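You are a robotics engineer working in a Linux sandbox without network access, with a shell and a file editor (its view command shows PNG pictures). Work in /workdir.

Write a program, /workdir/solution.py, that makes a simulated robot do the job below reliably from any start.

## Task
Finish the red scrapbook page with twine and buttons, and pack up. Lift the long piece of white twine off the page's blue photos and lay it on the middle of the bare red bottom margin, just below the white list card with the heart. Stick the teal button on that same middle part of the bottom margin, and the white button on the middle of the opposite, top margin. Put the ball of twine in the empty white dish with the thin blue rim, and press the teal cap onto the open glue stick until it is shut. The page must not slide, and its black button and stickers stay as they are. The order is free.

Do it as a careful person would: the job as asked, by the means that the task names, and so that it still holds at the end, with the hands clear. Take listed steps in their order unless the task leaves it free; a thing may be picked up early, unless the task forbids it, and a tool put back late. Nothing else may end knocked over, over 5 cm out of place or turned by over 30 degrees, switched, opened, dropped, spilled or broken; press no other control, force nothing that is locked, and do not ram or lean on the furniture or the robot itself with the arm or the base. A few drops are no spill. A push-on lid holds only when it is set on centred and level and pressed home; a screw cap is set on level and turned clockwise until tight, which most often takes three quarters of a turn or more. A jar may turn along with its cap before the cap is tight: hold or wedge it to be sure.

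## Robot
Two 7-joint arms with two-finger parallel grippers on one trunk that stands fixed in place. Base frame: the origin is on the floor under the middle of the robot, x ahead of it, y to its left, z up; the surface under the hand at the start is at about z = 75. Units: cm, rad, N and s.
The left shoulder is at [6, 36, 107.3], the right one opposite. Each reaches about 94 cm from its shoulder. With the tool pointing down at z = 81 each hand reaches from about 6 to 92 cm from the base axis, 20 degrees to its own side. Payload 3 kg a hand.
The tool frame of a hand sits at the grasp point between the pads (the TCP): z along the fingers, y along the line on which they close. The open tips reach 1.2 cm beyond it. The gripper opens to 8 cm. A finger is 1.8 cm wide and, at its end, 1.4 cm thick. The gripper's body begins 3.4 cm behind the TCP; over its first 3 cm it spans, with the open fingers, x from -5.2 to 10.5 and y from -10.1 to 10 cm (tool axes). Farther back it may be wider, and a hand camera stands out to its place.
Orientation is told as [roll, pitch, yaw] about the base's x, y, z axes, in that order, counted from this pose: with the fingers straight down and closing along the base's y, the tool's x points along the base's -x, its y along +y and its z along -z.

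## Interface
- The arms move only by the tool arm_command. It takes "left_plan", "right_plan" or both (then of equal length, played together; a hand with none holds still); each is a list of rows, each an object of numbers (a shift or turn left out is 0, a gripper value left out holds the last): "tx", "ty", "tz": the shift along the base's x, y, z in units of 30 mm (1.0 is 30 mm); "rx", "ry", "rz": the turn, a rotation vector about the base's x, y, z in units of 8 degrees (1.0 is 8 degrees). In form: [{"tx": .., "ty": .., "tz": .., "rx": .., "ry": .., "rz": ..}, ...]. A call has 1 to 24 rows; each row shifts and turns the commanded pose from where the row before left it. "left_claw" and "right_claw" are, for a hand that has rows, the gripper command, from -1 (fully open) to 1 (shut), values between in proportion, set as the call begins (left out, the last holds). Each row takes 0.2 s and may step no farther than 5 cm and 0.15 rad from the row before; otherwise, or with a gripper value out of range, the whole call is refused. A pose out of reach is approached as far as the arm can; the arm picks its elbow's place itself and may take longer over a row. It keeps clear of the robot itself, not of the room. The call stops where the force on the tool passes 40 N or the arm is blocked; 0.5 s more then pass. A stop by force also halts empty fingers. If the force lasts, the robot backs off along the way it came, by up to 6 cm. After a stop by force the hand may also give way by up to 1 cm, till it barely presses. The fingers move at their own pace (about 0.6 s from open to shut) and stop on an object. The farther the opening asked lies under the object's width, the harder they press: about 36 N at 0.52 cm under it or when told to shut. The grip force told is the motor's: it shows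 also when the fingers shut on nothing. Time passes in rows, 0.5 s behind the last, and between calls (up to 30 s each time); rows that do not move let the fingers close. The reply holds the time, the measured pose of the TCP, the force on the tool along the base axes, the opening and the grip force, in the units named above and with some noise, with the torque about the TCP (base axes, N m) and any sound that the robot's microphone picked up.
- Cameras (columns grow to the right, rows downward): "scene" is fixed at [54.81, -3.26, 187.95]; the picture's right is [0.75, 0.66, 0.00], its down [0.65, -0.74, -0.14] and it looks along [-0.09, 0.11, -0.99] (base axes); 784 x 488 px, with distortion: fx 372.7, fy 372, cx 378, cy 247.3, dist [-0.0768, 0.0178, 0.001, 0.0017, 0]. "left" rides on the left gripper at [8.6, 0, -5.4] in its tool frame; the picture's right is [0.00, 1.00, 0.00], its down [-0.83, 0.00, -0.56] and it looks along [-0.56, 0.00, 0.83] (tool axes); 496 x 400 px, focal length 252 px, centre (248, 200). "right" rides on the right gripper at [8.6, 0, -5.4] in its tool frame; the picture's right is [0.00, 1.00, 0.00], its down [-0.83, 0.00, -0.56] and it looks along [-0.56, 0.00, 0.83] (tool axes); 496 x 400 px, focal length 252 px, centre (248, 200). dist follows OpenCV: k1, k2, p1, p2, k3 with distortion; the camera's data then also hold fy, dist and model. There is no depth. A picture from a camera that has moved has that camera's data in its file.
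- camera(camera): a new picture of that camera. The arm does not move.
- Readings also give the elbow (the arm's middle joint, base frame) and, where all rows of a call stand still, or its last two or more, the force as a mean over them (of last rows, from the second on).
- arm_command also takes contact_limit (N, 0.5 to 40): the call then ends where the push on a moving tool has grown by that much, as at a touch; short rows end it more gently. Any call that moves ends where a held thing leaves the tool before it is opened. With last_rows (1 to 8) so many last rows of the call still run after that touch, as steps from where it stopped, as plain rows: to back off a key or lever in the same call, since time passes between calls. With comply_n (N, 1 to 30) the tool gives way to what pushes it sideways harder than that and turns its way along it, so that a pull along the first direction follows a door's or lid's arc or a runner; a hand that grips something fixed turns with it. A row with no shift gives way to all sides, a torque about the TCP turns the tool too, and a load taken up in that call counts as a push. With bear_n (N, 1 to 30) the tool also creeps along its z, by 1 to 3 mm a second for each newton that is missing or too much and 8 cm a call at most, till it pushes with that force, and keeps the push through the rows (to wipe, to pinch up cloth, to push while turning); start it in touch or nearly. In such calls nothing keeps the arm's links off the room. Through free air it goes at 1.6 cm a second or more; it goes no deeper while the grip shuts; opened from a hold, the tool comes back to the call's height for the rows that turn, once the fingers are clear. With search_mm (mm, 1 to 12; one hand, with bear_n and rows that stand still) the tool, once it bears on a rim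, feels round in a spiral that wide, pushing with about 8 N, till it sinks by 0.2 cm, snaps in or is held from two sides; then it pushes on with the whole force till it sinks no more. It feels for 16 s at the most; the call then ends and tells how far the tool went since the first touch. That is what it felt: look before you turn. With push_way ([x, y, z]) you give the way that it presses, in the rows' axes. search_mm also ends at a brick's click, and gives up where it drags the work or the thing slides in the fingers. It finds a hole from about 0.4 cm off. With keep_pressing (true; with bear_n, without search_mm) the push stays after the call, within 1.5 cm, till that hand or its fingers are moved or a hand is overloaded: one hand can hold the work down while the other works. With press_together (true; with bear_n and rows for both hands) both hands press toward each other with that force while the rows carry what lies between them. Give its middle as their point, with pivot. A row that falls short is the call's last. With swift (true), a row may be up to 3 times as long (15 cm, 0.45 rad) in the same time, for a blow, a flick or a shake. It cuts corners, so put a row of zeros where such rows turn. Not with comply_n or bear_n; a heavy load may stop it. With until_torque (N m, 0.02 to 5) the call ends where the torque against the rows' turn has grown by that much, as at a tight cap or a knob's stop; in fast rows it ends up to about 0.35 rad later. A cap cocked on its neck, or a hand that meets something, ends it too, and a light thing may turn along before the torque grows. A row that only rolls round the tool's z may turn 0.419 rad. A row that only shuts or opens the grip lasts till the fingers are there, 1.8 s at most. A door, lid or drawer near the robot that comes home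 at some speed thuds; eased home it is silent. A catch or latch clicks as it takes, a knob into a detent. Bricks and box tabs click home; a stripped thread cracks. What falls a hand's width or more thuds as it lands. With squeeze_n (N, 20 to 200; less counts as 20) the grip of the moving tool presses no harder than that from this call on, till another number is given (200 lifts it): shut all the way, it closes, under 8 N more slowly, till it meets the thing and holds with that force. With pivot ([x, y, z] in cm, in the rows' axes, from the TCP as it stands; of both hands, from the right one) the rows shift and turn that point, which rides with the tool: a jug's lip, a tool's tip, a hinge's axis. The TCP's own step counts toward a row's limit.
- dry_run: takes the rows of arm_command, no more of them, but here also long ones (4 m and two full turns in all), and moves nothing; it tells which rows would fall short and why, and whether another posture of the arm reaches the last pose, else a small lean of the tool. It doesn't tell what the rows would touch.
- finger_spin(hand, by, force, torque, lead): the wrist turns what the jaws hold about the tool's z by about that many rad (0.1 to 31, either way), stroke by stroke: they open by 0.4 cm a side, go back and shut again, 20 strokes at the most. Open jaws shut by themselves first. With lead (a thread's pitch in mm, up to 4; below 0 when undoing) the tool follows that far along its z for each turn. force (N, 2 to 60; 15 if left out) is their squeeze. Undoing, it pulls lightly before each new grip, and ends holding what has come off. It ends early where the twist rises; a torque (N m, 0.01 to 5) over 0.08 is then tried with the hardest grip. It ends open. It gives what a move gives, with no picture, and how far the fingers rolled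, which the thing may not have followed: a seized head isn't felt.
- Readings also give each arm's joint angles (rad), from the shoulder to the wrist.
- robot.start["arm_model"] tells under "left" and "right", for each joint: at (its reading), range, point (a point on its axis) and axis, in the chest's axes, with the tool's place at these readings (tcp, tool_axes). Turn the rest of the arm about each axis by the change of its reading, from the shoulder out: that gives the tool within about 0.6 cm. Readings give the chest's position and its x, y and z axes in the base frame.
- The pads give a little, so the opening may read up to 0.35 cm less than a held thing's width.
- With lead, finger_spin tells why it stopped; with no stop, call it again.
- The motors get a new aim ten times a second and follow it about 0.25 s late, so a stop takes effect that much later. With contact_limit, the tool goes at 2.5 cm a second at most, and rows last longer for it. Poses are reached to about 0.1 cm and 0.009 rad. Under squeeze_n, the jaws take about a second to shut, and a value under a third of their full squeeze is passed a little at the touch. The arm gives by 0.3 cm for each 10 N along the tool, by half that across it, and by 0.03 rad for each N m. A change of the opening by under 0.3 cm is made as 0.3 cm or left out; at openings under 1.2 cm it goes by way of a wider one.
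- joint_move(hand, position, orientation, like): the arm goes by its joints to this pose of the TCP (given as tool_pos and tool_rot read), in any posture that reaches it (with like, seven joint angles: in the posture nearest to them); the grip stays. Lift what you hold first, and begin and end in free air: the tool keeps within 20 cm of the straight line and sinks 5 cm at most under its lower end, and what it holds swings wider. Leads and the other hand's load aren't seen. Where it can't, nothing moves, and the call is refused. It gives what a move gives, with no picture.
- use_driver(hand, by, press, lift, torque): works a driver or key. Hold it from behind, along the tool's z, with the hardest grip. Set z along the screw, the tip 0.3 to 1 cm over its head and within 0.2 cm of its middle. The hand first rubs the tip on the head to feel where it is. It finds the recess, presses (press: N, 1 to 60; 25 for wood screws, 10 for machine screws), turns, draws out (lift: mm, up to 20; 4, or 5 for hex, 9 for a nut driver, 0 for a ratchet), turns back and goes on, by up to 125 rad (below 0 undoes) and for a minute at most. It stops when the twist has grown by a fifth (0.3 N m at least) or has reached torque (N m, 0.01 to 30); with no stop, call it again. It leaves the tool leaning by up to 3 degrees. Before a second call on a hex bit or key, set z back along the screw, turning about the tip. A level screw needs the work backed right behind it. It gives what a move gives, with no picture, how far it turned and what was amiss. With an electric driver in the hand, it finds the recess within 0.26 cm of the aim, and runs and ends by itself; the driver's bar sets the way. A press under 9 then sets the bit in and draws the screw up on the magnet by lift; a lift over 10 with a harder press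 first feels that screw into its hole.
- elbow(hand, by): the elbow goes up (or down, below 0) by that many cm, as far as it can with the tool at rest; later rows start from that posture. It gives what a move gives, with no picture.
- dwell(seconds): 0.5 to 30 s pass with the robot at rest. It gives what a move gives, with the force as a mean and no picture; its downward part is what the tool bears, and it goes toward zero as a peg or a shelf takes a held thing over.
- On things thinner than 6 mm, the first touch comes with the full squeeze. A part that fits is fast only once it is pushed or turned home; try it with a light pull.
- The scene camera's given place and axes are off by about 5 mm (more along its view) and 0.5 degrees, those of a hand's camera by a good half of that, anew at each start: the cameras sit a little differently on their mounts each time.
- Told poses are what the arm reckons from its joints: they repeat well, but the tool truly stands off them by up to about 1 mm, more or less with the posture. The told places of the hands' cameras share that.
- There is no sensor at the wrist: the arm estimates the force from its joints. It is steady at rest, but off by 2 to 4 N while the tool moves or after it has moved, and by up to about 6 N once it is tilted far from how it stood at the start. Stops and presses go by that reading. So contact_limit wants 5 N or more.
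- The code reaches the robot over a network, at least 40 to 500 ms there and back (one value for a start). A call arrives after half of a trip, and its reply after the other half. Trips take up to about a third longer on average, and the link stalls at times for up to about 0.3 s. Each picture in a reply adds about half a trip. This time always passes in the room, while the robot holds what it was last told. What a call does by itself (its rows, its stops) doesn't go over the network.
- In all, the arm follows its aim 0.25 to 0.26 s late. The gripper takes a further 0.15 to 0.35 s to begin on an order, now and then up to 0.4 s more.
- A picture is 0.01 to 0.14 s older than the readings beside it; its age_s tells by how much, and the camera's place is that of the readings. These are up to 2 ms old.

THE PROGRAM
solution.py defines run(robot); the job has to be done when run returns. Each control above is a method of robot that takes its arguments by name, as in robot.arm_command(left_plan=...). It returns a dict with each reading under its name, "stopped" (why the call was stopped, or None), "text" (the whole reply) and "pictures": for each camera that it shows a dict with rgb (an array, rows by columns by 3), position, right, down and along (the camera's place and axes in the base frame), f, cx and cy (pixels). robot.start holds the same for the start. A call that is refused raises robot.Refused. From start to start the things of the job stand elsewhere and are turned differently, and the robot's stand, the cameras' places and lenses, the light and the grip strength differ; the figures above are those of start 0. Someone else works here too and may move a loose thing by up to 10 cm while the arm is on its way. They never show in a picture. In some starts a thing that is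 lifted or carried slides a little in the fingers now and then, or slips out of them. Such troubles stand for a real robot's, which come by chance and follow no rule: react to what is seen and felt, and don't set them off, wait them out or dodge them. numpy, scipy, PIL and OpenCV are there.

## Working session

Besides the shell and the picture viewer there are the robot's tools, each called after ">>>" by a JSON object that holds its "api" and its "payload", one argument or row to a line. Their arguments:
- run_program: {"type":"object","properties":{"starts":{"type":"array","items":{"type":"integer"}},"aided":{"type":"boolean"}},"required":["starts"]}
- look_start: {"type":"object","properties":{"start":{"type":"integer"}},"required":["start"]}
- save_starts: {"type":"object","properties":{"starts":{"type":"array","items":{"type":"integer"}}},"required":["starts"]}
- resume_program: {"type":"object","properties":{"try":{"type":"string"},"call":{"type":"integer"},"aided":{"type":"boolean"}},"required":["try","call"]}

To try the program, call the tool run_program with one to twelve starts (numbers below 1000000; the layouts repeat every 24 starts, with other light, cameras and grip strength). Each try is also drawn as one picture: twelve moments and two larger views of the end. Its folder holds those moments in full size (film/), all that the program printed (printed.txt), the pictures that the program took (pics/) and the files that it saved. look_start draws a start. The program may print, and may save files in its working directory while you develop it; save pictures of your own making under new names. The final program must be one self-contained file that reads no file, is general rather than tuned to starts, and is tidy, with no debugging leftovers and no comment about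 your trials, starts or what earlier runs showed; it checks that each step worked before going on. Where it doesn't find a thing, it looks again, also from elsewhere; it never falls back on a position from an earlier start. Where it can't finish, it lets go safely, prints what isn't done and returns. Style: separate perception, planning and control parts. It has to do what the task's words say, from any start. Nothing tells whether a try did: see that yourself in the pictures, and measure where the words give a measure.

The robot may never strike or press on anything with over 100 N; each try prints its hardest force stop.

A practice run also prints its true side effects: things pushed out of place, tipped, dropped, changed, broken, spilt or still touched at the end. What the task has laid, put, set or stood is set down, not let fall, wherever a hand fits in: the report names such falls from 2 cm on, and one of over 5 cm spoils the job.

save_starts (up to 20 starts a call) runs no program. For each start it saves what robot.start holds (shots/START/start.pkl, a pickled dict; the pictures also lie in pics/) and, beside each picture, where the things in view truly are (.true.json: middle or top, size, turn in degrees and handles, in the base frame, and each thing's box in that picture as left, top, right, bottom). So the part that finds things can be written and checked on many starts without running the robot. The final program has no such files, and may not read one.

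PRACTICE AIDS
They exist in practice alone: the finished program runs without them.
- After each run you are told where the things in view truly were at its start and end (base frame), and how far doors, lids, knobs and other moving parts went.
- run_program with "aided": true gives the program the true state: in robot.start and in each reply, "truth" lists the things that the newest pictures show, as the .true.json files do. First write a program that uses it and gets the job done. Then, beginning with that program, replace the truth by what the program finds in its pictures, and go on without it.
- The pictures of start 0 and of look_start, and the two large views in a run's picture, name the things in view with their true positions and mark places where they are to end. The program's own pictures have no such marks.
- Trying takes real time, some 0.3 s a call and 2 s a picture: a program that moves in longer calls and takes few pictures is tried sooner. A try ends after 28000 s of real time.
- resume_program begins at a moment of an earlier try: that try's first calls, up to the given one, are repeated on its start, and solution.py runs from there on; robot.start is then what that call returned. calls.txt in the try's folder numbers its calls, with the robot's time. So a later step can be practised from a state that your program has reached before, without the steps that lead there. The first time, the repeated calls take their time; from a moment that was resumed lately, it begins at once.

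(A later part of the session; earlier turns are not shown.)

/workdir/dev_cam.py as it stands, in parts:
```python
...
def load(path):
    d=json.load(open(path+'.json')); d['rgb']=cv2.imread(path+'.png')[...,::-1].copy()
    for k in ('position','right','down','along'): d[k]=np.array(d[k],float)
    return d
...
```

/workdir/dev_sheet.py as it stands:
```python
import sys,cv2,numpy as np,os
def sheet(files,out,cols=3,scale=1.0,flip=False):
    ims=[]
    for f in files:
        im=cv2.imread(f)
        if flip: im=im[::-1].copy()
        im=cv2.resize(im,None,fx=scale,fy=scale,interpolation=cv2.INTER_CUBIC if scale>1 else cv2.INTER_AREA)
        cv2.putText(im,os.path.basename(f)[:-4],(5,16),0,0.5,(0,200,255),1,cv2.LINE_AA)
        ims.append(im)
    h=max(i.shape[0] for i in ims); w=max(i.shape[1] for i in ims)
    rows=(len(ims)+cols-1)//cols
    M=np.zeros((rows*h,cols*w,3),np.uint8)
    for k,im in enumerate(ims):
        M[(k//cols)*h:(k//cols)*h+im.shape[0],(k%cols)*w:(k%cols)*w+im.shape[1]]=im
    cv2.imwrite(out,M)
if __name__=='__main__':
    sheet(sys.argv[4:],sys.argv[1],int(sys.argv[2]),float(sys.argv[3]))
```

View /workdir/start0/pics/000_scene.png

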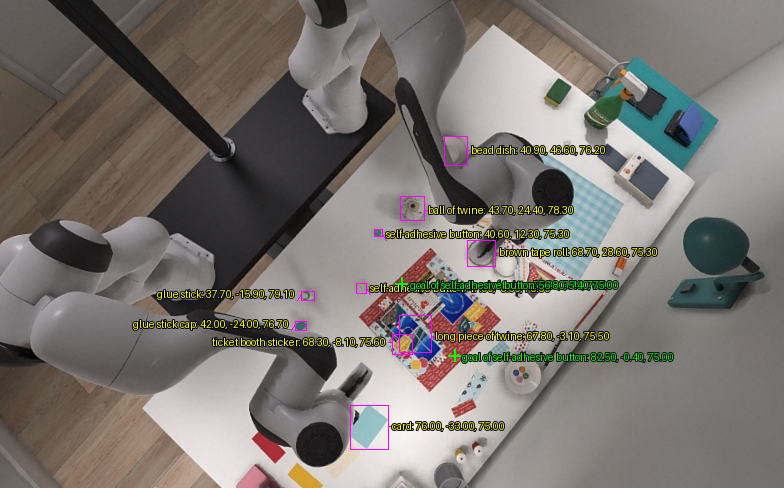

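```bash
cd /workdir && cat dev_list.py && ls shots/0 shots/0/pics && python3 -c "
import json,glob
for f in sorted(glob.glob('shots/0/pics/*.true.json')):
    print(f)
    d=json.load(open(f))
    for t in (d if isinstance(d,list) else d.get('things',d)): print('  ',t)
" | cut -c1-260
```

```text
import json,pickle,numpy as np
for s in range(24):
    st=pickle.load(open(f'shots/{s}/start.pkl','rb'))
    th={}
    for c in ['scene','left','right']:
        for t in json.load(open(f'shots/{s}/pics/000_{c}.true.json'))['things']:
            p=t.get('centre',t.get('top'))
            th[(t['name'],tuple(p))]=t
    p=st['pictures']['scene']
    print('---',s,'cam',p['position'],p['along'],p['f'],p['rgb'].shape,'L',st['left_tool_pos'],'R',st['right_tool_pos'], st['pictures']['left']['f'],st['pictures']['left']['rgb'].shape, st['chest position'])
    for (n,pp),t in sorted(th.items()):
        if any(k in n for k in ['twine','margin','button','dish','glue']):
            print('   ',n,pp,t.get('size'),t.get('yaw'),t.get('corners',''))
shots/0:
pics
start.pkl

shots/0/pics:
000_left.json
000_left.png
000_left.true.json
000_right.json
000_right.png
000_right.true.json
000_scene.json
000_scene.png
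000_scene.true.json
shots/0/pics/000_left.true.json
   {'name': 'long piece of twine', 'centre': [67.8, -3.1, 75.5], 'corners': [[76.3, -4.2, 75.5], [76.3, -4.2, 75.5], [63.8, -0.9, 75.5], [64.7, -5.5, 75.5]], 'top_z': 75.5, 'box': [26, 100, 79, 182]}
   {'name': 'page bottom margin', 'top': [56.8, 5.4, 75.0], 'size': [11.0, 4.4], 'yaw': -95.0}
   {'name': 'self-adhesive button', 'centre': [47.9, -3.6, 75.3], 'size': [3.0, 3.0, 0.6], 'yaw': -9.0, 'tilt': 0, 'foot_top_z': [75.0, 75.5]}
   {'name': 'page top margin', 'top': [82.5, -0.4, 75.0], 'size': [12.0, 3.2], 'yaw': -95.0}
   {'name': 'self-adhesive button', 'centre': [40.6, 12.3, 75.3], 'size': [2.3, 2.3, 0.6], 'yaw': 81.0, 'tilt': 0, 'foot_top_z': [75.0, 75.5]}
   {'name': 'ball of twine', 'centre': [43.7, 24.4, 78.3], 'size': [7.2, 7.2, 6.6], 'yaw': 23.0, 'tilt': 0, 'foot_top_z': [75.0, 81.6]}
   {'name': 'bead dish', 'centre': [40.9, 46.6, 76.2], 'size': [11.0, 11.0, 2.4], 'yaw': -70.0, 'tilt': 0, 'foot_top_z': [75.0, 77.4]}
   {'name': 'glue stick', 'centre': [37.7, -15.9, 79.1], 'size': [2.5, 2.5, 8.2], 'yaw': -59.0, 'tilt': 0, 'foot_top_z': [75.0, 83.2]}
   {'name': 'self-adhesive button', 'centre': [67.0, -28.5, 75.3], 'size': [2.5, 2.5, 0.6], 'yaw': -90.0, 'tilt': 0, 'foot_top_z': [75.0, 75.5]}
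   {'name': 'self-adhesive button', 'centre': [67.5, -33.5, 75.3], 'size': [2.8, 2.8, 0.6], 'yaw': -65.0, 'tilt': 0, 'foot_top_z': [75.0, 75.5]}
   {'name': 'card', 'centre': [76.0, -33.0, 75.0], 'size': [10.5, 7.4, 0.0], 'yaw': -86.0, 'tilt': 0, 'foot_top_z': [75.0, 75.0]}
   {'name': 'glue stick cap', 'centre': [42.0, -24.0, 76.7], 'size': [2.5, 2.5, 3.5], 'yaw': -90.0, 'tilt': 0, 'foot_top_z': [75.0, 78.5]}
   {'name': 'ticket booth sticker', 'centre': [68.3, -8.1, 75.6], 'size': [5.5, 4.0, 0.2], 'yaw': -90.0, 'tilt': 0, 'foot_top_z': [75.5, 75.7], 'box': [0, 122, 42, 148]}
   {'name': 'brown tape roll', 'centre': [68.7, 28.6, 75.3], 'size': [8.5, 8.4, 0.6], 'yaw': -90.0, 'tilt': 0, 'foot_top_z': [75.0, 75.6], 'box': [238, 108, 294, 164]}
   {'name': 'paper film frame', 'centre': [63.2, 35.6, 75.3], 'corners': [[64.6, 35.1, 75.3], [64.2, 36.9, 75.3], [61.7, 36.1, 75.2], [62.1, 34.4, 75.2]], 'top_z': 75.3, 'own_corners': [[61.7, 36.1, 75.2], [62.1, 34.4, 75.2], [64.6, 35.1, 75.3], [64.2, 36.9, 7
   {'name': 'film strip paper', 'centre': [59.3, 33.9, 75.0], 'corners': [[62.0, 33.1, 75.0], [61.0, 36.3, 75.0], [56.6, 34.8, 75.0], [57.7, 31.6, 75.0]], 'top_z': 75.0, 'own_corners': [[56.6, 34.8, 75.0], [57.7, 31.6, 75.0], [62.0, 33.1, 75.0], [61.0, 36.3, 7
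shots/0/pics/000_right.true.json
   {'name': 'long piece of twine', 'centre': [67.8, -3.1, 75.5], 'corners': [[76.3, -4.2, 75.5], [76.3, -4.2, 75.5], [63.8, -0.9, 75.5], [64.7, -5.5, 75.5]], 'top_z': 75.5, 'box': [384, 127, 442, 209]}
   {'name': 'page bottom margin', 'top': [56.8, 5.4, 75.0], 'size': [11.0, 4.4], 'yaw': -95.0}
   {'name': 'self-adhesive button', 'centre': [47.9, -3.6, 75.3], 'size': [3.0, 3.0, 0.6], 'yaw': -9.0, 'tilt': 0, 'foot_top_z': [75.0, 75.5]}
   {'name': 'page top margin', 'top': [82.5, -0.4, 75.0], 'size': [12.0, 3.2], 'yaw': -95.0}
   {'name': 'self-adhesive button', 'centre': [40.6, 12.3, 75.3], 'size': [2.3, 2.3, 0.6], 'yaw': 81.0, 'tilt': 0, 'foot_top_z': [75.0, 75.5]}
   {'name': 'ball of twine', 'centre': [43.7, 24.4, 78.3], 'size': [7.2, 7.2, 6.6], 'yaw': 23.0, 'tilt': 0, 'foot_top_z': [75.0, 81.6]}
   {'name': 'bead dish', 'centre': [40.9, 46.6, 76.2], 'size': [11.0, 11.0, 2.4], 'yaw': -70.0, 'tilt': 0, 'foot_top_z': [75.0, 77.4]}
   {'name': 'glue stick', 'centre': [37.7, -15.9, 79.1], 'size': [2.5, 2.5, 8.2], 'yaw': -59.0, 'tilt': 0, 'foot_top_z': [75.0, 83.2]}
   {'name': 'self-adhesive button', 'centre': [67.0, -28.5, 75.3], 'size': [2.5, 2.5, 0.6], 'yaw': -90.0, 'tilt': 0, 'foot_top_z': [75.0, 75.5], 'box': [216, 145, 235, 163]}
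   {'name': 'self-adhesive button', 'centre': [67.5, -33.5, 75.3], 'size': [2.8, 2.8, 0.6], 'yaw': -65.0, 'tilt': 0, 'foot_top_z': [75.0, 75.5], 'box': [179, 148, 200, 167]}
   {'name': 'card', 'centre': [76.0, -33.0, 75.0], 'size': [10.5, 7.4, 0.0], 'yaw': -86.0, 'tilt': 0, 'foot_top_z': [75.0, 75.0], 'box': [161, 184, 236, 226]}
   {'name': 'glue stick cap', 'centre': [42.0, -24.0, 76.7], 'size': [2.5, 2.5, 3.5], 'yaw': -90.0, 'tilt': 0, 'foot_top_z': [75.0, 78.5]}
   {'name': 'ticket booth sticker', 'centre': [68.3, -8.1, 75.6], 'size': [5.5, 4.0, 0.2], 'yaw': -90.0, 'tilt': 0, 'foot_top_z': [75.5, 75.7], 'box': [352, 150, 397, 176]}
   {'name': 'brown tape roll', 'centre': [68.7, 28.6, 75.3], 'size': [8.5, 8.4, 0.6], 'yaw': -90.0, 'tilt': 0, 'foot_top_z': [75.0, 75.6]}
   {'name': 'paper film frame', 'centre': [63.2, 35.6, 75.3], 'corners': [[64.6, 35.1, 75.3], [64.2, 36.9, 75.3], [61.7, 36.1, 75.2], [62.1, 34.4, 75.2]], 'top_z': 75.3, 'own_corners': [[61.7, 36.1, 75.2], [62.1, 34.4, 75.2], [64.6, 35.1, 75.3], [64.2, 36.9, 7
   {'name': 'film strip paper', 'centre': [59.3, 33.9, 75.0], 'corners': [[62.0, 33.1, 75.0], [61.0, 36.3, 75.0], [56.6, 34.8, 75.0], [57.7, 31.6, 75.0]], 'top_z': 75.0, 'own_corners': [[56.6, 34.8, 75.0], [57.7, 31.6, 75.0], [62.0, 33.1, 75.0], [61.0, 36.3, 7
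shots/0/pics/000_scene.true.json
   {'name': 'long piece of twine', 'centre': [67.8, -3.1, 75.5], 'corners': [[76.3, -4.2, 75.5], [76.3, -4.2, 75.5], [63.8, -0.9, 75.5], [64.7, -5.5, 75.5]], 'top_z': 75.5, 'box': [399, 315, 431, 352]}
   {'name': 'page bottom margin', 'top': [56.8, 5.4, 75.0], 'size': [11.0, 4.4], 'yaw': -95.0}
   {'name': 'self-adhesive button', 'centre': [47.9, -3.6, 75.3], 'size': [3.0, 3.0, 0.6], 'yaw': -9.0, 'tilt': 0, 'foot_top_z': [75.0, 75.5], 'box': [356, 283, 366, 293]}
   {'name': 'page top margin', 'top': [82.5, -0.4, 75.0], 'size': [12.0, 3.2], 'yaw': -95.0}
   {'name': 'self-adhesive button', 'centre': [40.6, 12.3, 75.3], 'size': [2.3, 2.3, 0.6], 'yaw': 81.0, 'tilt': 0, 'foot_top_z': [75.0, 75.5], 'box': [374, 229, 382, 236]}
   {'name': 'ball of twine', 'centre': [43.7, 24.4, 78.3], 'size': [7.2, 7.2, 6.6], 'yaw': 23.0, 'tilt': 0, 'foot_top_z': [75.0, 81.6], 'box': [400, 196, 424, 220]}
   {'name': 'bead dish', 'centre': [40.9, 46.6, 76.2], 'size': [11.0, 11.0, 2.4], 'yaw': -70.0, 'tilt': 0, 'foot_top_z': [75.0, 77.4], 'box': [444, 136, 467, 165]}
   {'name': 'glue stick', 'centre': [37.7, -15.9, 79.1], 'size': [2.5, 2.5, 8.2], 'yaw': -59.0, 'tilt': 0, 'foot_top_z': [75.0, 83.2], 'box': [301, 291, 314, 300]}
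   {'name': 'self-adhesive button', 'centre': [67.0, -28.5, 75.3], 'size': [2.5, 2.5, 0.6], 'yaw': -90.0, 'tilt': 0, 'foot_top_z': [75.0, 75.5]}
   {'name': 'self-adhesive button', 'centre': [67.5, -33.5, 75.3], 'size': [2.8, 2.8, 0.6], 'yaw': -65.0, 'tilt': 0, 'foot_top_z': [75.0, 75.5]}
   {'name': 'card', 'centre': [76.0, -33.0, 75.0], 'size': [10.5, 7.4, 0.0], 'yaw': -86.0, 'tilt': 0, 'foot_top_z': [75.0, 75.0], 'box': [350, 405, 388, 449]}
   {'name': 'glue stick cap', 'centre': [42.0, -24.0, 76.7], 'size': [2.5, 2.5, 3.5], 'yaw': -90.0, 'tilt': 0, 'foot_top_z': [75.0, 78.5], 'box': [295, 321, 306, 330]}
   {'name': 'ticket booth sticker', 'centre': [68.3, -8.1, 75.6], 'size': [5.5, 4.0, 0.2], 'yaw': -90.0, 'tilt': 0, 'foot_top_z': [75.5, 75.7], 'box': [392, 334, 412, 354]}
   {'name': 'brown tape roll', 'centre': [68.7, 28.6, 75.3], 'size': [8.5, 8.4, 0.6], 'yaw': -90.0, 'tilt': 0, 'foot_top_z': [75.0, 75.6], 'box': [467, 240, 495, 266]}
   {'name': 'paper film frame', 'centre': [63.2, 35.6, 75.3], 'corners': [[64.6, 35.1, 75.3], [64.2, 36.9, 75.3], [61.7, 36.1, 75.2], [62.1, 34.4, 75.2]], 'top_z': 75.3, 'own_corners': [[61.7, 36.1, 75.2], [62.1, 34.4, 75.2], [64.6, 35.1, 75.3], [64.2, 36.9, 7
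   {'name': 'film strip paper', 'centre': [59.3, 33.9, 75.0], 'corners': [[62.0, 33.1, 75.0], [61.0, 36.3, 75.0], [56.6, 34.8, 75.0], [57.7, 31.6, 75.0]], 'top_z': 75.0, 'own_corners': [[56.6, 34.8, 75.0], [57.7, 31.6, 75.0], [62.0, 33.1, 75.0], [61.0, 36.3, 7
```

```bash
cd /workdir && cat > dev_truth.py <<'EOF'
import json,numpy as np
def things(s):
    th={}
    for c in ['scene','left','right']:
        for t in json.load(open(f'/workdir/shots/{s%24}/pics/000_{c}.true.json'))['things']:
            p=t.get('centre',t.get('top'))
            th[(t['name'],tuple(p))]=t
    return list(th.values())
def key(s):
    o={}
    for t in things(s):
        n=t['name']; p=np.array(t.get('centre',t.get('top')))
        if n=='self-adhesive button':
            if t['size'][0]==2.3: o['teal']=p
            if t['size'][0]==3.0: o['white']=p
        for a,b in (('ball of twine','ball'),('bead dish','dish'),('glue stick','stick'),('glue stick cap','cap'),('page bottom margin','bm'),('page top margin','tm'),('long piece of twine','twine')):
            if n==a: o[b]=p
        if n=='page bottom margin': o['yaw']=t['yaw']
    return o
if __name__=='__main__':
    import pickle
    for s in range(24):
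        o=key(s); st=pickle.load(open(f'shots/{s}/start.pkl','rb'))
        print(s,' '.join('%s(%.0f,%.0f)'%(k,*o[k][:2]) if k in o else k+'?' for k in ('bm','teal','white','ball','dish','stick','cap')),o.get('yaw'),'L',np.round(st['left_tool_pos']).astype(int),'R',np.round(st['right_tool_pos']).astype(int))
EOF
python3 dev_truth.py; python3 -c "
import dev_truth as d
for t in d.things(0): print(t['name'],t.get('centre',t.get('top')),t.get('size'))
"; python3 -c "
import pickle
st=pickle.load(open('shots/0/start.pkl','rb'))
print(st.keys())
import pprint; pprint.pprint(st['arm_model'],width=200,compact=True)"
```

```text
0 bm(57,5) teal(41,12) white(48,-4) ball(44,24) dish(41,47) stick(38,-16) cap(42,-24) -95.0 L [ 64  26 107] R [ 62 -25 102]
1 bm(62,-10) teal(40,-2) white(52,-29) ball(48,20) dish(44,43) stick(38,-35) cap? -95.0 L [ 67  14 105] R [ 49 -31 108]
2 bm(57,6) teal(31,20) white(44,-2) ball(28,33) dish(42,24) stick(31,-17) cap? -95.0 L [ 53  26 105] R [ 67 -18 102]
3 bm(57,5) teal(40,8) white(45,6) ball(41,29) dish(27,17) stick(45,-15) cap(42,-24) -95.0 L [ 62  24 109] R [ 48 -22 104]
4 bm(57,6) teal(36,11) white(48,-5) ball(35,24) dish(44,51) stick(34,-19) cap? -95.0 L [ 56  25 104] R [ 53 -17 111]
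5 bm(57,5) teal(34,17) white(48,-20) ball(27,5) dish(39,46) stick(34,-17) cap? -95.0 L [ 62  25 105] R [ 54 -23 111]
6 bm(57,5) teal(41,10) white(46,4) ball(46,38) dish(34,54) stick(36,-16) cap(42,-24) -95.0 L [ 63  29 110] R [ 64 -21 103]
7 bm(57,5) teal(62,8) white(43,-3) ball(31,9) dish(34,41) stick(45,-15) cap(42,-24) -95.0 L [ 57  20 110] R [ 53 -19 106]
8 bm(62,5) teal(67,8) white(50,-4) ball(36,17) dish(40,49) stick(42,-18) cap(47,-24) -95.0 L [ 61  20 106] R [ 56 -20 105]
9 bm(57,5) teal(27,9) white(42,-7) ball(41,37) dish(28,29) stick(29,-22) cap? -95.0 L [ 58  31 103] R [ 65 -25 105]
10 bm(57,5) teal(33,8) white(42,6) ball(27,26) dish(44,44) stick(38,-20) cap(42,-24) -95.0 L [ 63  30 103] R [ 47 -22 105]
11 bm(57,-4) teal(34,1) white(39,-18) ball(43,6) dish(33,35) stick(34,-29) cap(42,-34) -95.0 L [ 50  13 111] R [ 48 -30 102]
12 bm(57,10) teal(28,13) white(46,8) ball(37,12) dish(38,47) stick(36,-15) cap? -95.0 L [ 53  30 102] R [ 62 -19 101]
13 bm(62,0) teal(44,8) white(46,-19) ball(38,-5) dish(40,41) stick(36,-24) cap(47,-29) -95.0 L [ 63  18 109] R [ 53 -24 104]
14 bm(57,5) teal(25,3) white(27,-17) ball(37,19) dish(44,52) stick(38,-18) cap? -95.0 L [ 61  23 104] R [ 57 -26 106]
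15 bm(57,5) teal(62,8) white(44,-3) ball(28,7) dish(38,44) stick(34,-17) cap(42,-24) -95.0 L [ 56  20 104] R [ 47 -22 106]
16 bm(57,10) teal(34,12) white(45,1) ball(38,32) dish(30,48) stick(33,-18) cap? -95.0 L [ 51  32 108] R [ 66 -12 106]
17 bm(57,10) teal(62,12) white(44,-8) ball(41,16) dish(35,57) stick(35,-17) cap(42,-19) -95.0 L [ 52  23 108] R [ 60 -14 101]
18 bm(57,6) teal(45,12) white(47,-1) ball(28,4) dish(43,49) stick(26,-20) cap? -95.0 L [ 56  26 108] R [ 56 -27 111]
19 bm(57,10) teal(62,12) white(47,-12) ball(40,21) dish(35,58) stick(33,-13) cap? -95.0 L [ 48  22 110] R [ 68 -15 109]
20 bm(57,0) teal(62,2) white(38,-3) ball(28,20) dish(44,29) stick(31,-25) cap? -95.0 L [ 50  17 101] R [ 52 -23 109]
21 bm(57,0) teal(28,6) white(34,-15) ball(30,29) dish(35,46) stick(29,-25) cap? -95.0 L [ 50  19 104] R [ 55 -31 109]
22 bm(57,5) teal(62,8) white(31,0) ball(43,29) dish(28,20) stick(28,-21) cap? -95.0 L [ 56  17 101] R [ 61 -26 107]
23 bm(57,5) teal(26,-9) white(45,-15) ball(35,16) dish(38,48) stick(39,-18) cap(42,-24) -95.0 L [ 51  24 107] R [ 48 -27 109]
long piece of twine [67.8, -3.1, 75.5] None
page bottom margin [56.8, 5.4, 75.0] [11.0, 4.4]
self-adhesive button [47.9, -3.6, 75.3] [3.0, 3.0, 0.6]
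page top margin [82.5, -0.4, 75.0] [12.0, 3.2]
self-adhesive button [40.6, 12.3, 75.3] [2.3, 2.3, 0.6]
ball of twine [43.7, 24.4, 78.3] [7.2, 7.2, 6.6]
bead dish [40.9, 46.6, 76.2] [11.0, 11.0, 2.4]
glue stick [37.7, -15.9, 79.1] [2.5, 2.5, 8.2]
self-adhesive button [67.0, -28.5, 75.3] [2.5, 2.5, 0.6]
self-adhesive button [67.5, -33.5, 75.3] [2.8, 2.8, 0.6]
card [76.0, -33.0, 75.0] [10.5, 7.4, 0.0]
glue stick cap [42.0, -24.0, 76.7] [2.5, 2.5, 3.5]
ticket booth sticker [68.3, -8.1, 75.6] [5.5, 4.0, 0.2]
brown tape roll [68.7, 28.6, 75.3] [8.5, 8.4, 0.6]
paper film frame [63.2, 35.6, 75.3] None
film strip paper [59.3, 33.9, 75.0] None
dict_keys(['stopped', 'text', 'clock', 'left_tool_pos', 'left_tool_rot', 'left_wrist_force', 'left_moment', 'left_grip_width', 'left_grasp_force', 'left_joint angles', 'left_elbow', 'right_tool_pos', 'right_tool_rot', 'right_wrist_force', 'right_moment', 'right_grip_width', 'right_grasp_force', 'right_joint angles', 'right_elbow', 'chest position', 'chest axes', 'pictures', 'arm_model'])
{'left': {'at': [0.10489, 0.10699, 0.06894, 1.92824, -0.0082, 1.10636, 0.17698],
          'axis': [[0.0, 0.0, -1.0], [0.1047, 0.9945, 0.0], [-0.1062, 0.0112, -0.9943], [0.1725, 0.985, -0.0074], [-0.8802, 0.1575, 0.4476], [0.1761, 0.9844, 0.0], [-0.0003, 0.0, 1.0]],
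          'point': [[6.0, 36.0, 0.0], [6.0, 36.0, 0.0], [9.36, 35.65, 31.42], [17.44, 34.23, 30.54], [54.88, 27.59, 20.73], [54.88, 27.59, 20.73], [63.55, 26.04, 10.03]],
          'range': [[-2.86234, 2.86234], [-1.72788, 1.72788], [-2.86234, 2.86234], [0.10472, 3.03687], [-2.86234, 2.86234], [-0.57596, 3.12414], [-3.64774, 2.07694]],
          'slides': [False, False, False, False, False, False, False],
          'tcp': [63.55, 26.04, 0.03],
          'tool_axes': [[-1.0, 0.0001, -0.0003], [0.0001, 1.0, 0.0], [0.0003, 0.0, -1.0]]},
 'right': {'at': [0.1035, 0.11781, 0.08447, 2.06769, -0.01134, 0.95627, 0.1953],
           'axis': [[0.0, 0.0, 1.0], [-0.1033, 0.9947, 0.0], [0.117, 0.0121, 0.9931], [-0.1863, 0.9824, 0.0099], [0.8018, 0.1579, -0.5764], [-0.1927, 0.9813, 0.0007], [0.0001, 0.0008, -1.0]],
           'point': [[6.0, -36.0, 0.0], [6.0, -36.0, 0.0], [9.7, -35.62, 31.38], [17.74, -34.08, 30.41], [53.22, -27.2, 15.02], [53.22, -27.2, 15.02], [61.85, -25.49, 4.33]],
           'range': [[-2.86234, 2.86234], [-1.72788, 1.72788], [-2.86234, 2.86234], [0.10472, 3.03687], [-2.86234, 2.86234], [-0.57596, 3.12414], [-3.64774, 2.07694]],
           'slides': [False, False, False, False, False, False, False],
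           'tcp': [61.85, -25.49, -5.67],
           'tool_axes': [[-1.0, 0.0014, -0.0001], [0.0014, 1.0, 0.0008], [0.0001, 0.0008, -1.0]]}}
```

```bash
mkdir -p /workdir/src && cd /workdir && sed -i "s/if t\['size'\]\[0\]==2.3: o/if t['size'][0]==2.3 and p[2]<75.4: o/" dev_truth.py && cat > dev_ctl.py <<'EOF'
import json, numpy as np
from scipy.spatial.transform import Rotation
np.set_printoptions(precision=2,suppress=True,linewidth=200)
def orientation(yaw,tilt): return Rotation.from_euler('yz',[tilt,yaw])
class Arm:
    def __init__(s,robot,side):
        s.robot=robot; s.side=side; s.sign=1 if side=='left' else -1
        s.shoulder=np.array([6,36*s.sign,107.3]); s.reply=robot.start; s.yaw=0.0; s.sync()
    def read(s,k): return np.array(s.reply[s.side+'_'+k],float)
    def sync(s):
        s.pos=s.read('tool_pos'); s.rot=Rotation.from_euler('xyz',s.read('tool_rot'))
        m=s.rot.as_matrix(); yaw=np.arctan2(-m[0,1],m[1,1]); s.yaw+=(yaw-s.yaw+np.pi)%(2*np.pi)-np.pi
        s.tilt=np.arctan2(-m[2,0],m[2,2])
    def azimuth(s,p): return np.arctan2(p[1]-s.shoulder[1],p[0]-s.shoulder[0])
    def rows(s,pos,yaw,tilt,step=4.5,turn=0.14):
        d=np.array(pos,float)-s.pos
        n=int(max(1,np.ceil(np.linalg.norm(d)/step),np.ceil(np.hypot(yaw-s.yaw,tilt-s.tilt)/turn)))
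        out=[]; last=s.rot
        for k in range(1,n+1):
            R=orientation(s.yaw+(yaw-s.yaw)*k/n,s.tilt+(tilt-s.tilt)*k/n)
            w=np.degrees((R*last.inv()).as_rotvec())/8; last=R
            out.append(dict(zip(('tx','ty','tz','rx','ry','rz'),map(float,[*(d/n/3),*w]))))
        return out
    def move(s,pos,yaw=None,tilt=None,step=4.5,**kw):
        yaw=s.yaw if yaw is None else yaw; tilt=s.tilt if tilt is None else tilt
        rows=s.rows(pos,yaw,tilt,step)
        for i in range(0,len(rows),24):
            s.reply=s.robot.arm_command(**{s.side+'_plan':rows[i:i+24]},**kw)
            if s.reply['stopped']: break
        s.pos=np.array(pos,float); s.yaw=yaw; s.tilt=tilt; s.rot=orientation(yaw,tilt)
        err=s.read('tool_pos')-s.pos; rerr=(Rotation.from_euler('xyz',s.read('tool_rot'))*s.rot.inv()).magnitude()
        if s.reply['stopped'] or np.linalg.norm(err)>0.3 or rerr>0.03:
            print('  off',s.side,np.array(pos),'%.2f %.2f'%(yaw,tilt),'err',err,'%.3f'%rerr,s.reply['stopped']); s.sync()
        return s.reply['stopped']
    def grip(s,width,**kw):
        s.reply=s.robot.arm_command(**{s.side+'_plan':[{}],s.side+'_claw':float(1-width/4)},**kw)
        return float(s.read('grip_width'))
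class Rec:
    def __init__(s,robot):
        s.robot=robot; s.log=[]; s.truth={}
        s.note(robot.start.get('truth',[]))
    def note(s,truth):
        for t in truth:
            n=t['name']; p=np.array(t.get('centre',t.get('top')),float)
            if n=='self-adhesive button':
                if t['size'][0]==2.3 and t['yaw']!=None and not (p[2]>75.4 and p[2]<75.6 and p[0]>60): s.truth['teal']=p
                if t['size'][0]==3.0: s.truth['white']=p
            for a,b in (('ball of twine','ball'),('bead dish','dish'),('glue stick','stick'),('glue stick cap','cap'),('page bottom margin','bm'),('page top margin','tm'),('long piece of twine','twine')):
                if n==a: s.truth[b]=p
    def cam(s,arm,tag):
        r=s.robot.camera(camera=arm.side); s.note(r.get('truth',[]))
        s.log.append(dict(tag=tag,side=arm.side,tcp=list(arm.read('tool_pos')),rot=list(arm.read('tool_rot')),width=float(arm.read('grip_width')),truth=r.get('truth',[]),key={k:list(v) for k,v in s.truth.items()}))
        json.dump(s.log,open('log.json','w'))
        return r['pictures'][arm.side]
EOF
cat > solution.py <<'EOF'
import sys; sys.path.insert(0,'/workdir')
from dev_ctl import *
def run(robot):
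    rec=Rec(robot); L=Arm(robot,'left'); R=Arm(robot,'right')
    bm=rec.truth['bm']; page=bm+np.array([12.8,-2.4,0])
    def park(a): a.move([38,48*a.sign,108],0,0)
    def down(a,x,y,h,tag,yaw=0.0):
        a.move([x+4.05*np.cos(yaw),y+4.05*np.sin(yaw),75+h-9.3],yaw,0.6); rec.cam(a,tag)
    def close(a,k,z):
        if k not in rec.truth: print('no',k); return
        p=rec.truth[k]; yaw=a.azimuth(p)+np.random.uniform(-1.2,1.2)
        a.move([p[0],p[1],92],yaw,0); rec.cam(a,'hover_'+k)
        p=rec.truth[k]
        a.move([p[0],p[1],z],yaw,0); rec.cam(a,'near_'+k)
        a.move([p[0],p[1],92],yaw,0)
    park(R)
    for a,ys in ((L,(45,18)),(R,(-32,-8))):
        for x,y in ((54,ys[0]),(38,ys[0]),(38,ys[1]),(54,ys[1])): down(a,x,y,30,'survey')
        c=page+np.array([-7,7*a.sign,0]); az=a.azimuth(c)
        for k,(dy,z,t) in enumerate(((1.5,86,0),(0,90,0.3),(-1.5,86,0),(-3.0,88,0.3))):
            a.move([c[0],c[1],z],az+dy*a.sign,t); rec.cam(a,'calib')
        down(a,page[0]-6,page[1],26,'page',-np.pi*a.sign)
        down(a,page[0]-3,page[1]-4,18,'twine',-np.pi*a.sign)
        a.move([55,page[1]+10*a.sign,95],0,0)
        for k,z in ((('ball',86),('dish',86),('teal',84)) if a is L else (('white',84),('cap',85.5),('stick',87))): close(a,k,z)
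        park(a)
    print({k:v[:2] for k,v in rec.truth.items()})
EOF
```

```text
(no output)
```

>>> {"api": "run_program", "payload": {
  "starts": [24,25],
  "aided": true
}}

```text
start 24: the program ran to its end; ended at 110 s after 75 calls; force stops 0; side effects: none; picture: runs/013_start24/film.png
truly, at the start (base frame, cm): long piece of twine middle [67.8, -3.1, 75.5]; page bottom margin top [56.8, 5.4, 75.0], turned -95.0 degrees; self-adhesive button middle [47.9, -3.6, 75.3], turned -9.0 degrees; page top margin top [82.5, -0.4, 75.0], turned -95.0 degrees; self-adhesive button middle [40.6, 12.3, 75.3], turned 81.0 degrees; ball of twine middle [43.7, 24.4, 78.3], turned 23.0 degrees; bead dish middle [40.9, 46.6, 76.2], turned -70.0 degrees; glue stick middle [37.7, -15.9, 79.1], turned -59.0 degrees; glue stick cap middle [42.0, -24.0, 76.7], turned -90.0 degrees; film strip paper middle [59.3, 33.9, 75.0], its own corners [[56.6, 34.8, 75.0], [57.7, 31.6, 75.0], [62.0, 33.1, 75.0], [61.0, 36.3, 75.0]], 100% lying open; paper camera middle [59.3, 36.2, 75.2], its own corners [[57.5, 38.4, 75.2], [56.4, 35.8, 75.2], [61.1, 33.9, 75.2], [62.2, 36.5, 75.3]], 100% lying open; paper clock face middle [59.5, 36.6, 75.1], its own corners [[58.1, 37.9, 75.1], [58.1, 35.1, 75.1], [61.0, 35.2, 75.2], [61.0, 38.1, 75.2]], 100% lying open; paper pennant middle [59.6, 36.7, 75.2], its own corners [[58.3, 36.7, 75.2], [58.3, 36.5, 75.2], [61.4, 35.5, 75.3], [60.4, 38.1, 75.2]], 100% lying open; black paper offcut middle [56.6, 38.6, 75.0], its own corners [[52.5, 39.2, 75.0], [55.8, 35.1, 75.0], [60.4, 37.5, 75.0], [57.6, 42.7, 75.0]], 100% lying open; small paper flag middle [57.4, 39.3, 75.2], its own corners [[57.0, 39.0, 75.2], [57.0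, 38.9, 75.2], [57.8, 38.6, 75.2], [57.7, 40.7, 75.2]], 100% lying open; paper film frame middle [63.2, 35.6, 75.3], its own corners [[61.7, 36.1, 75.2], [62.1, 34.4, 75.2], [64.6, 35.1, 75.3], [64.2, 36.9, 75.3]], 100% lying open
truly, at the end (base frame, cm): long piece of twine middle [67.8, -3.1, 75.5]; page bottom margin top [56.8, 5.4, 75.0], turned -95.0 degrees; self-adhesive button middle [47.9, -3.6, 75.3], turned -9.0 degrees; page top margin top [82.5, -0.4, 75.0], turned -95.0 degrees; self-adhesive button middle [40.6, 12.3, 75.3], turned 81.0 degrees; ball of twine middle [43.7, 24.4, 78.3], turned 23.0 degrees; bead dish middle [40.9, 46.6, 76.2], turned -70.0 degrees; glue stick middle [37.7, -15.9, 79.1], turned -59.0 degrees; paper word strip middle [56.0, 41.4, 75.1], its own corners [[55.8, 42.8, 75.1], [55.7, 40.0, 75.1], [56.2, 39.9, 75.1], [56.3, 42.8, 75.1]], 100% lying open; paper label middle [56.9, 40.8, 75.2], its own corners [[56.9, 42.2, 75.2], [56.4, 39.5, 75.2], [56.9, 39.3, 75.2], [57.4, 42.1, 75.2]], 100% lying open; black paper offcut middle [56.6, 38.6, 75.0], its own corners [[52.5, 39.2, 75.0], [55.8, 35.1, 75.0], [60.4, 37.5, 75.0], [57.6, 42.7, 75.0]], 100% lying open; small paper flag middle [57.4, 39.3, 75.2], its own corners [[57.0, 39.0, 75.2], [57.0, 38.9, 75.2], [57.8, 38.6, 75.2], [57.7, 40.7, 75.2]], 100% lying open; starry paper card middle [58.8, 42.6, 75.1], its own corners [[56.7, 46.1, 75.1], [56.3, 38.6, 75.1], [61.0, 39.1, 75.2], [61.2, 46.6, 75.2]], 100% lying open; white tape roll middle [59.5, 41.8, 75.7], turned -90.0 degrees; glue stick cap middle [42.0, -24.0, 76.7], turned -90.0 degrees; card strip middle [58.0, -56.5, 75.0], turned -93.0 degrees
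{'twine': array([67.8, -3.1]), 'bm': array([56.8,  5.4]), 'white': array([47.9, -3.6]), 'tm': array([82.5, -0.4]), 'teal': array([62.1,  7.5]), 'ball': array([43.7, 24.4]), 'dish': array([40.9, 46.6]), 'stick': array([ 37.7, -15.9]), 'cap': array([ 42., -24.])}

start 25: the program ran to its end; ended at 123 s after 75 calls; force stops 0; side effects: none; picture: runs/013_start25/film.png
truly, at the start (base frame, cm): long piece of twine middle [72.8, -18.0, 75.5]; page bottom margin top [61.8, -9.5, 75.0], turned -95.0 degrees; self-adhesive button middle [51.8, -29.2, 75.3], turned -123.0 degrees; page top margin top [87.5, -15.4, 75.0], turned -95.0 degrees; self-adhesive button middle [40.5, -1.6, 75.3], turned 165.0 degrees; ball of twine middle [47.7, 20.2, 78.3], turned 154.0 degrees; bead dish middle [44.1, 42.9, 76.2], turned 176.0 degrees; glue stick middle [38.2, -34.8, 79.1], turned -122.0 degrees; paper camera middle [64.3, 21.2, 75.2], its own corners [[62.5, 23.4, 75.2], [61.4, 20.8, 75.2], [66.1, 19.0, 75.2], [67.2, 21.5, 75.3]], 100% lying open; film strip paper middle [64.3, 19.0, 75.0], its own corners [[61.6, 19.8, 75.0], [62.7, 16.6, 75.0], [67.0, 18.1, 75.0], [66.0, 21.4, 75.0]], 100% lying open; paper pennant middle [64.6, 21.7, 75.2], its own corners [[63.3, 21.7, 75.2], [63.3, 21.5, 75.2], [66.3, 20.5, 75.3], [65.4, 23.1, 75.2]], 100% lying open; paper film frame middle [68.2, 20.6, 75.3], its own corners [[66.7, 21.2, 75.2], [67.1, 19.4, 75.2], [69.6, 20.1, 75.3], [69.2, 21.9, 75.3]], 100% lying open; paper clock face middle [64.5, 21.6, 75.1], its own corners [[63.1, 23.0, 75.1], [63.1, 20.1, 75.1], [66.0, 20.2, 75.2], [66.0, 23.1, 75.2]], 100% lying open; round paper tag middle [67.7, 22.9, 75.3], its own corners [[65.7, 24.8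, 75.2], [65.7, 20.8, 75.3], [69.7, 21.0, 75.4], [69.7, 25.1, 75.3]], 100% lying open; small paper flag middle [62.4, 24.3, 75.2], its own corners [[62.0, 24.1, 75.2], [62.0, 23.9, 75.2], [62.8, 23.6, 75.2], [62.7, 25.7, 75.2]], 100% lying open; white tape roll middle [64.4, 26.8, 75.7], turned -90.0 degrees
truly, at the end (base frame, cm): long piece of twine middle [72.8, -18.0, 75.5]; page bottom margin top [61.8, -9.5, 75.0], turned -95.0 degrees; self-adhesive button middle [51.8, -29.2, 75.3], turned -123.0 degrees; page top margin top [87.5, -15.4, 75.0], turned -95.0 degrees; self-adhesive button middle [40.5, -1.6, 75.3], turned 165.0 degrees; ball of twine middle [47.7, 20.2, 78.3], turned 154.0 degrees; bead dish middle [44.1, 42.9, 76.2], turned 176.0 degrees; glue stick middle [38.2, -34.8, 79.1], turned -122.0 degrees; glue stick cap middle [47.0, -39.0, 76.7], turned -90.0 degrees; blank photo paper middle [63.0, 56.5, 75.0], turned -84.0 degrees; desk cleaner bottle trigger middle [70.9, 74.0, 93.0], turned to -0.0 degrees (shut 0.0, open 20.0)
truly, parts that move: desk cleaner bottle trigger turns from 0 (shut) to 20 (open) degrees: -0 at the start, -0 to -0 on the way, -0 at the end
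{'twine': array([ 72.8, -18. ]), 'bm': array([61.8, -9.5]), 'white': array([ 51.8, -29.2]), 'tm': array([ 87.5, -15.4]), 'teal': array([67.1, -7.5]), 'ball': array([47.7, 20.2]), 'dish': array([44.1, 42.9]), 'stick': array([ 38.2, -34.8]), 'cap': array([ 47., -39.])}
```

```bash
cd /workdir && ls runs/013_start24 runs/013_start24/pics | head -30 | tr '\n' ' ' && python3 -c "
import json
for e in json.load(open('runs/013_start24/log.json'))[9:10]:
    for t in e['truth']:
        if 'button' in t['name']: print(t)
" && python3 dev_sheet.py view/a.png 4 0.8 $(ls runs/013_start24/pics/*_left.png | tail -n +1 | head -16)
```

```text
runs/013_start24: calls.txt film film.png log.json pics printed.txt solution.py  runs/013_start24/pics: 000_left.json 000_left.png 000_right.json 000_right.png 000_scene.json 000_scene.png 003_left.json 003_left.png 006_left.json 006_left.png 008_left.json 008_left.png 011_left.json 011_left.png 013_left.json 013_left.png 016_left.json 016_left.png 018_left.json 018_left.png {'name': 'self-adhesive button', 'centre': [47.9, -3.6, 75.3], 'size': [3.0, 3.0, 0.6], 'yaw': -9.0, 'tilt': 0, 'foot_top_z': [75.0, 75.5]}
{'name': 'self-adhesive button', 'centre': [40.6, 12.3, 75.3], 'size': [2.3, 2.3, 0.6], 'yaw': 81.0, 'tilt': 0, 'foot_top_z': [75.0, 75.5]}
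{'name': 'self-adhesive button', 'centre': [62.1, 7.5, 75.4], 'size': [2.3, 2.3, 0.5], 'yaw': -70.0, 'tilt': 0, 'foot_top_z': [75.2, 75.7]}
{'name': 'self-adhesive button', 'centre': [67.0, -28.5, 75.3], 'size': [2.5, 2.5, 0.6], 'yaw': -90.0, 'tilt': 0, 'foot_top_z': [75.0, 75.5]}
```

View /workdir/view/a.png

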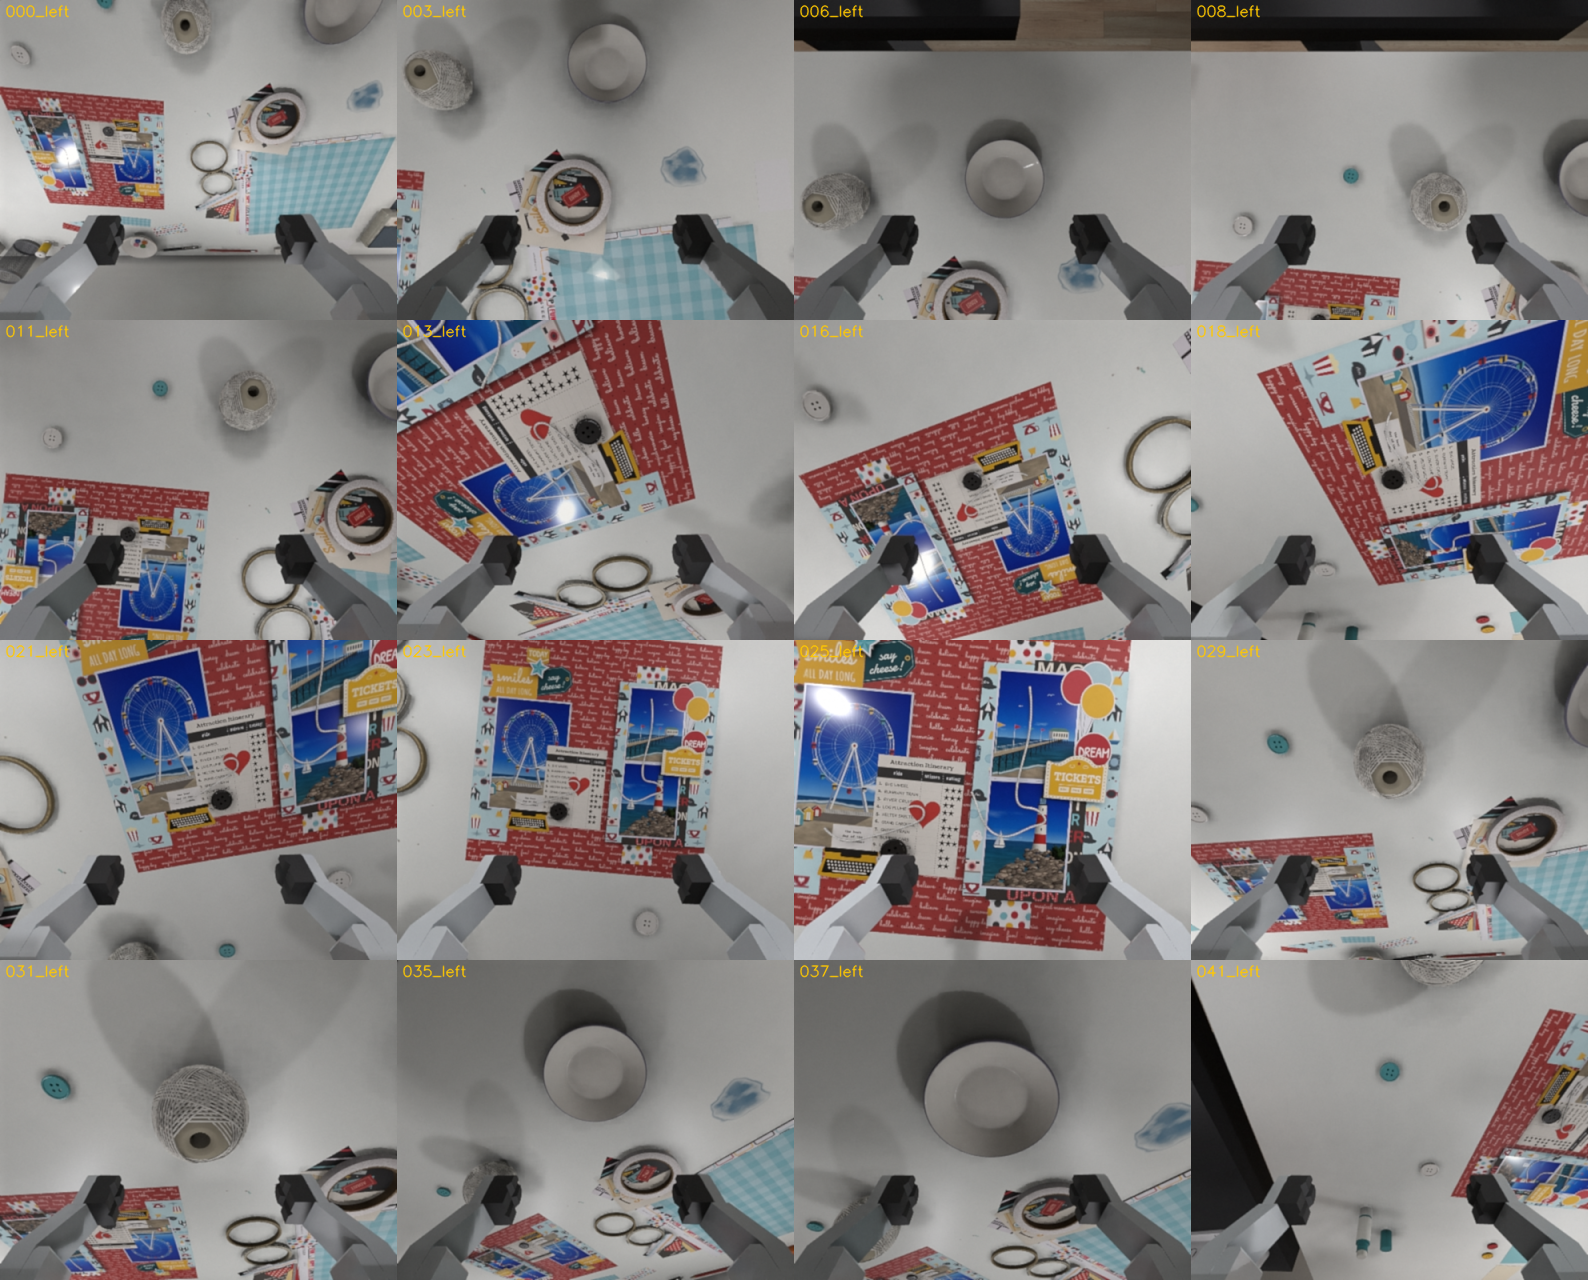

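```bash
cd /workdir && sed -i "s/if t\['size'\]\[0\]==2.3 and t\['yaw'\]!=None and not (p\[2\]>75.4 and p\[2\]<75.6 and p\[0\]>60)/if t['size'][0]==2.3 and t['size'][2]!=0.5/" dev_ctl.py && sed -i "s/    print({k:v.*//" solution.py && grep -n "2.3" dev_ctl.py
```

```text
46:                if t['size'][0]==2.3 and t['size'][2]!=0.5: s.truth['teal']=p
```

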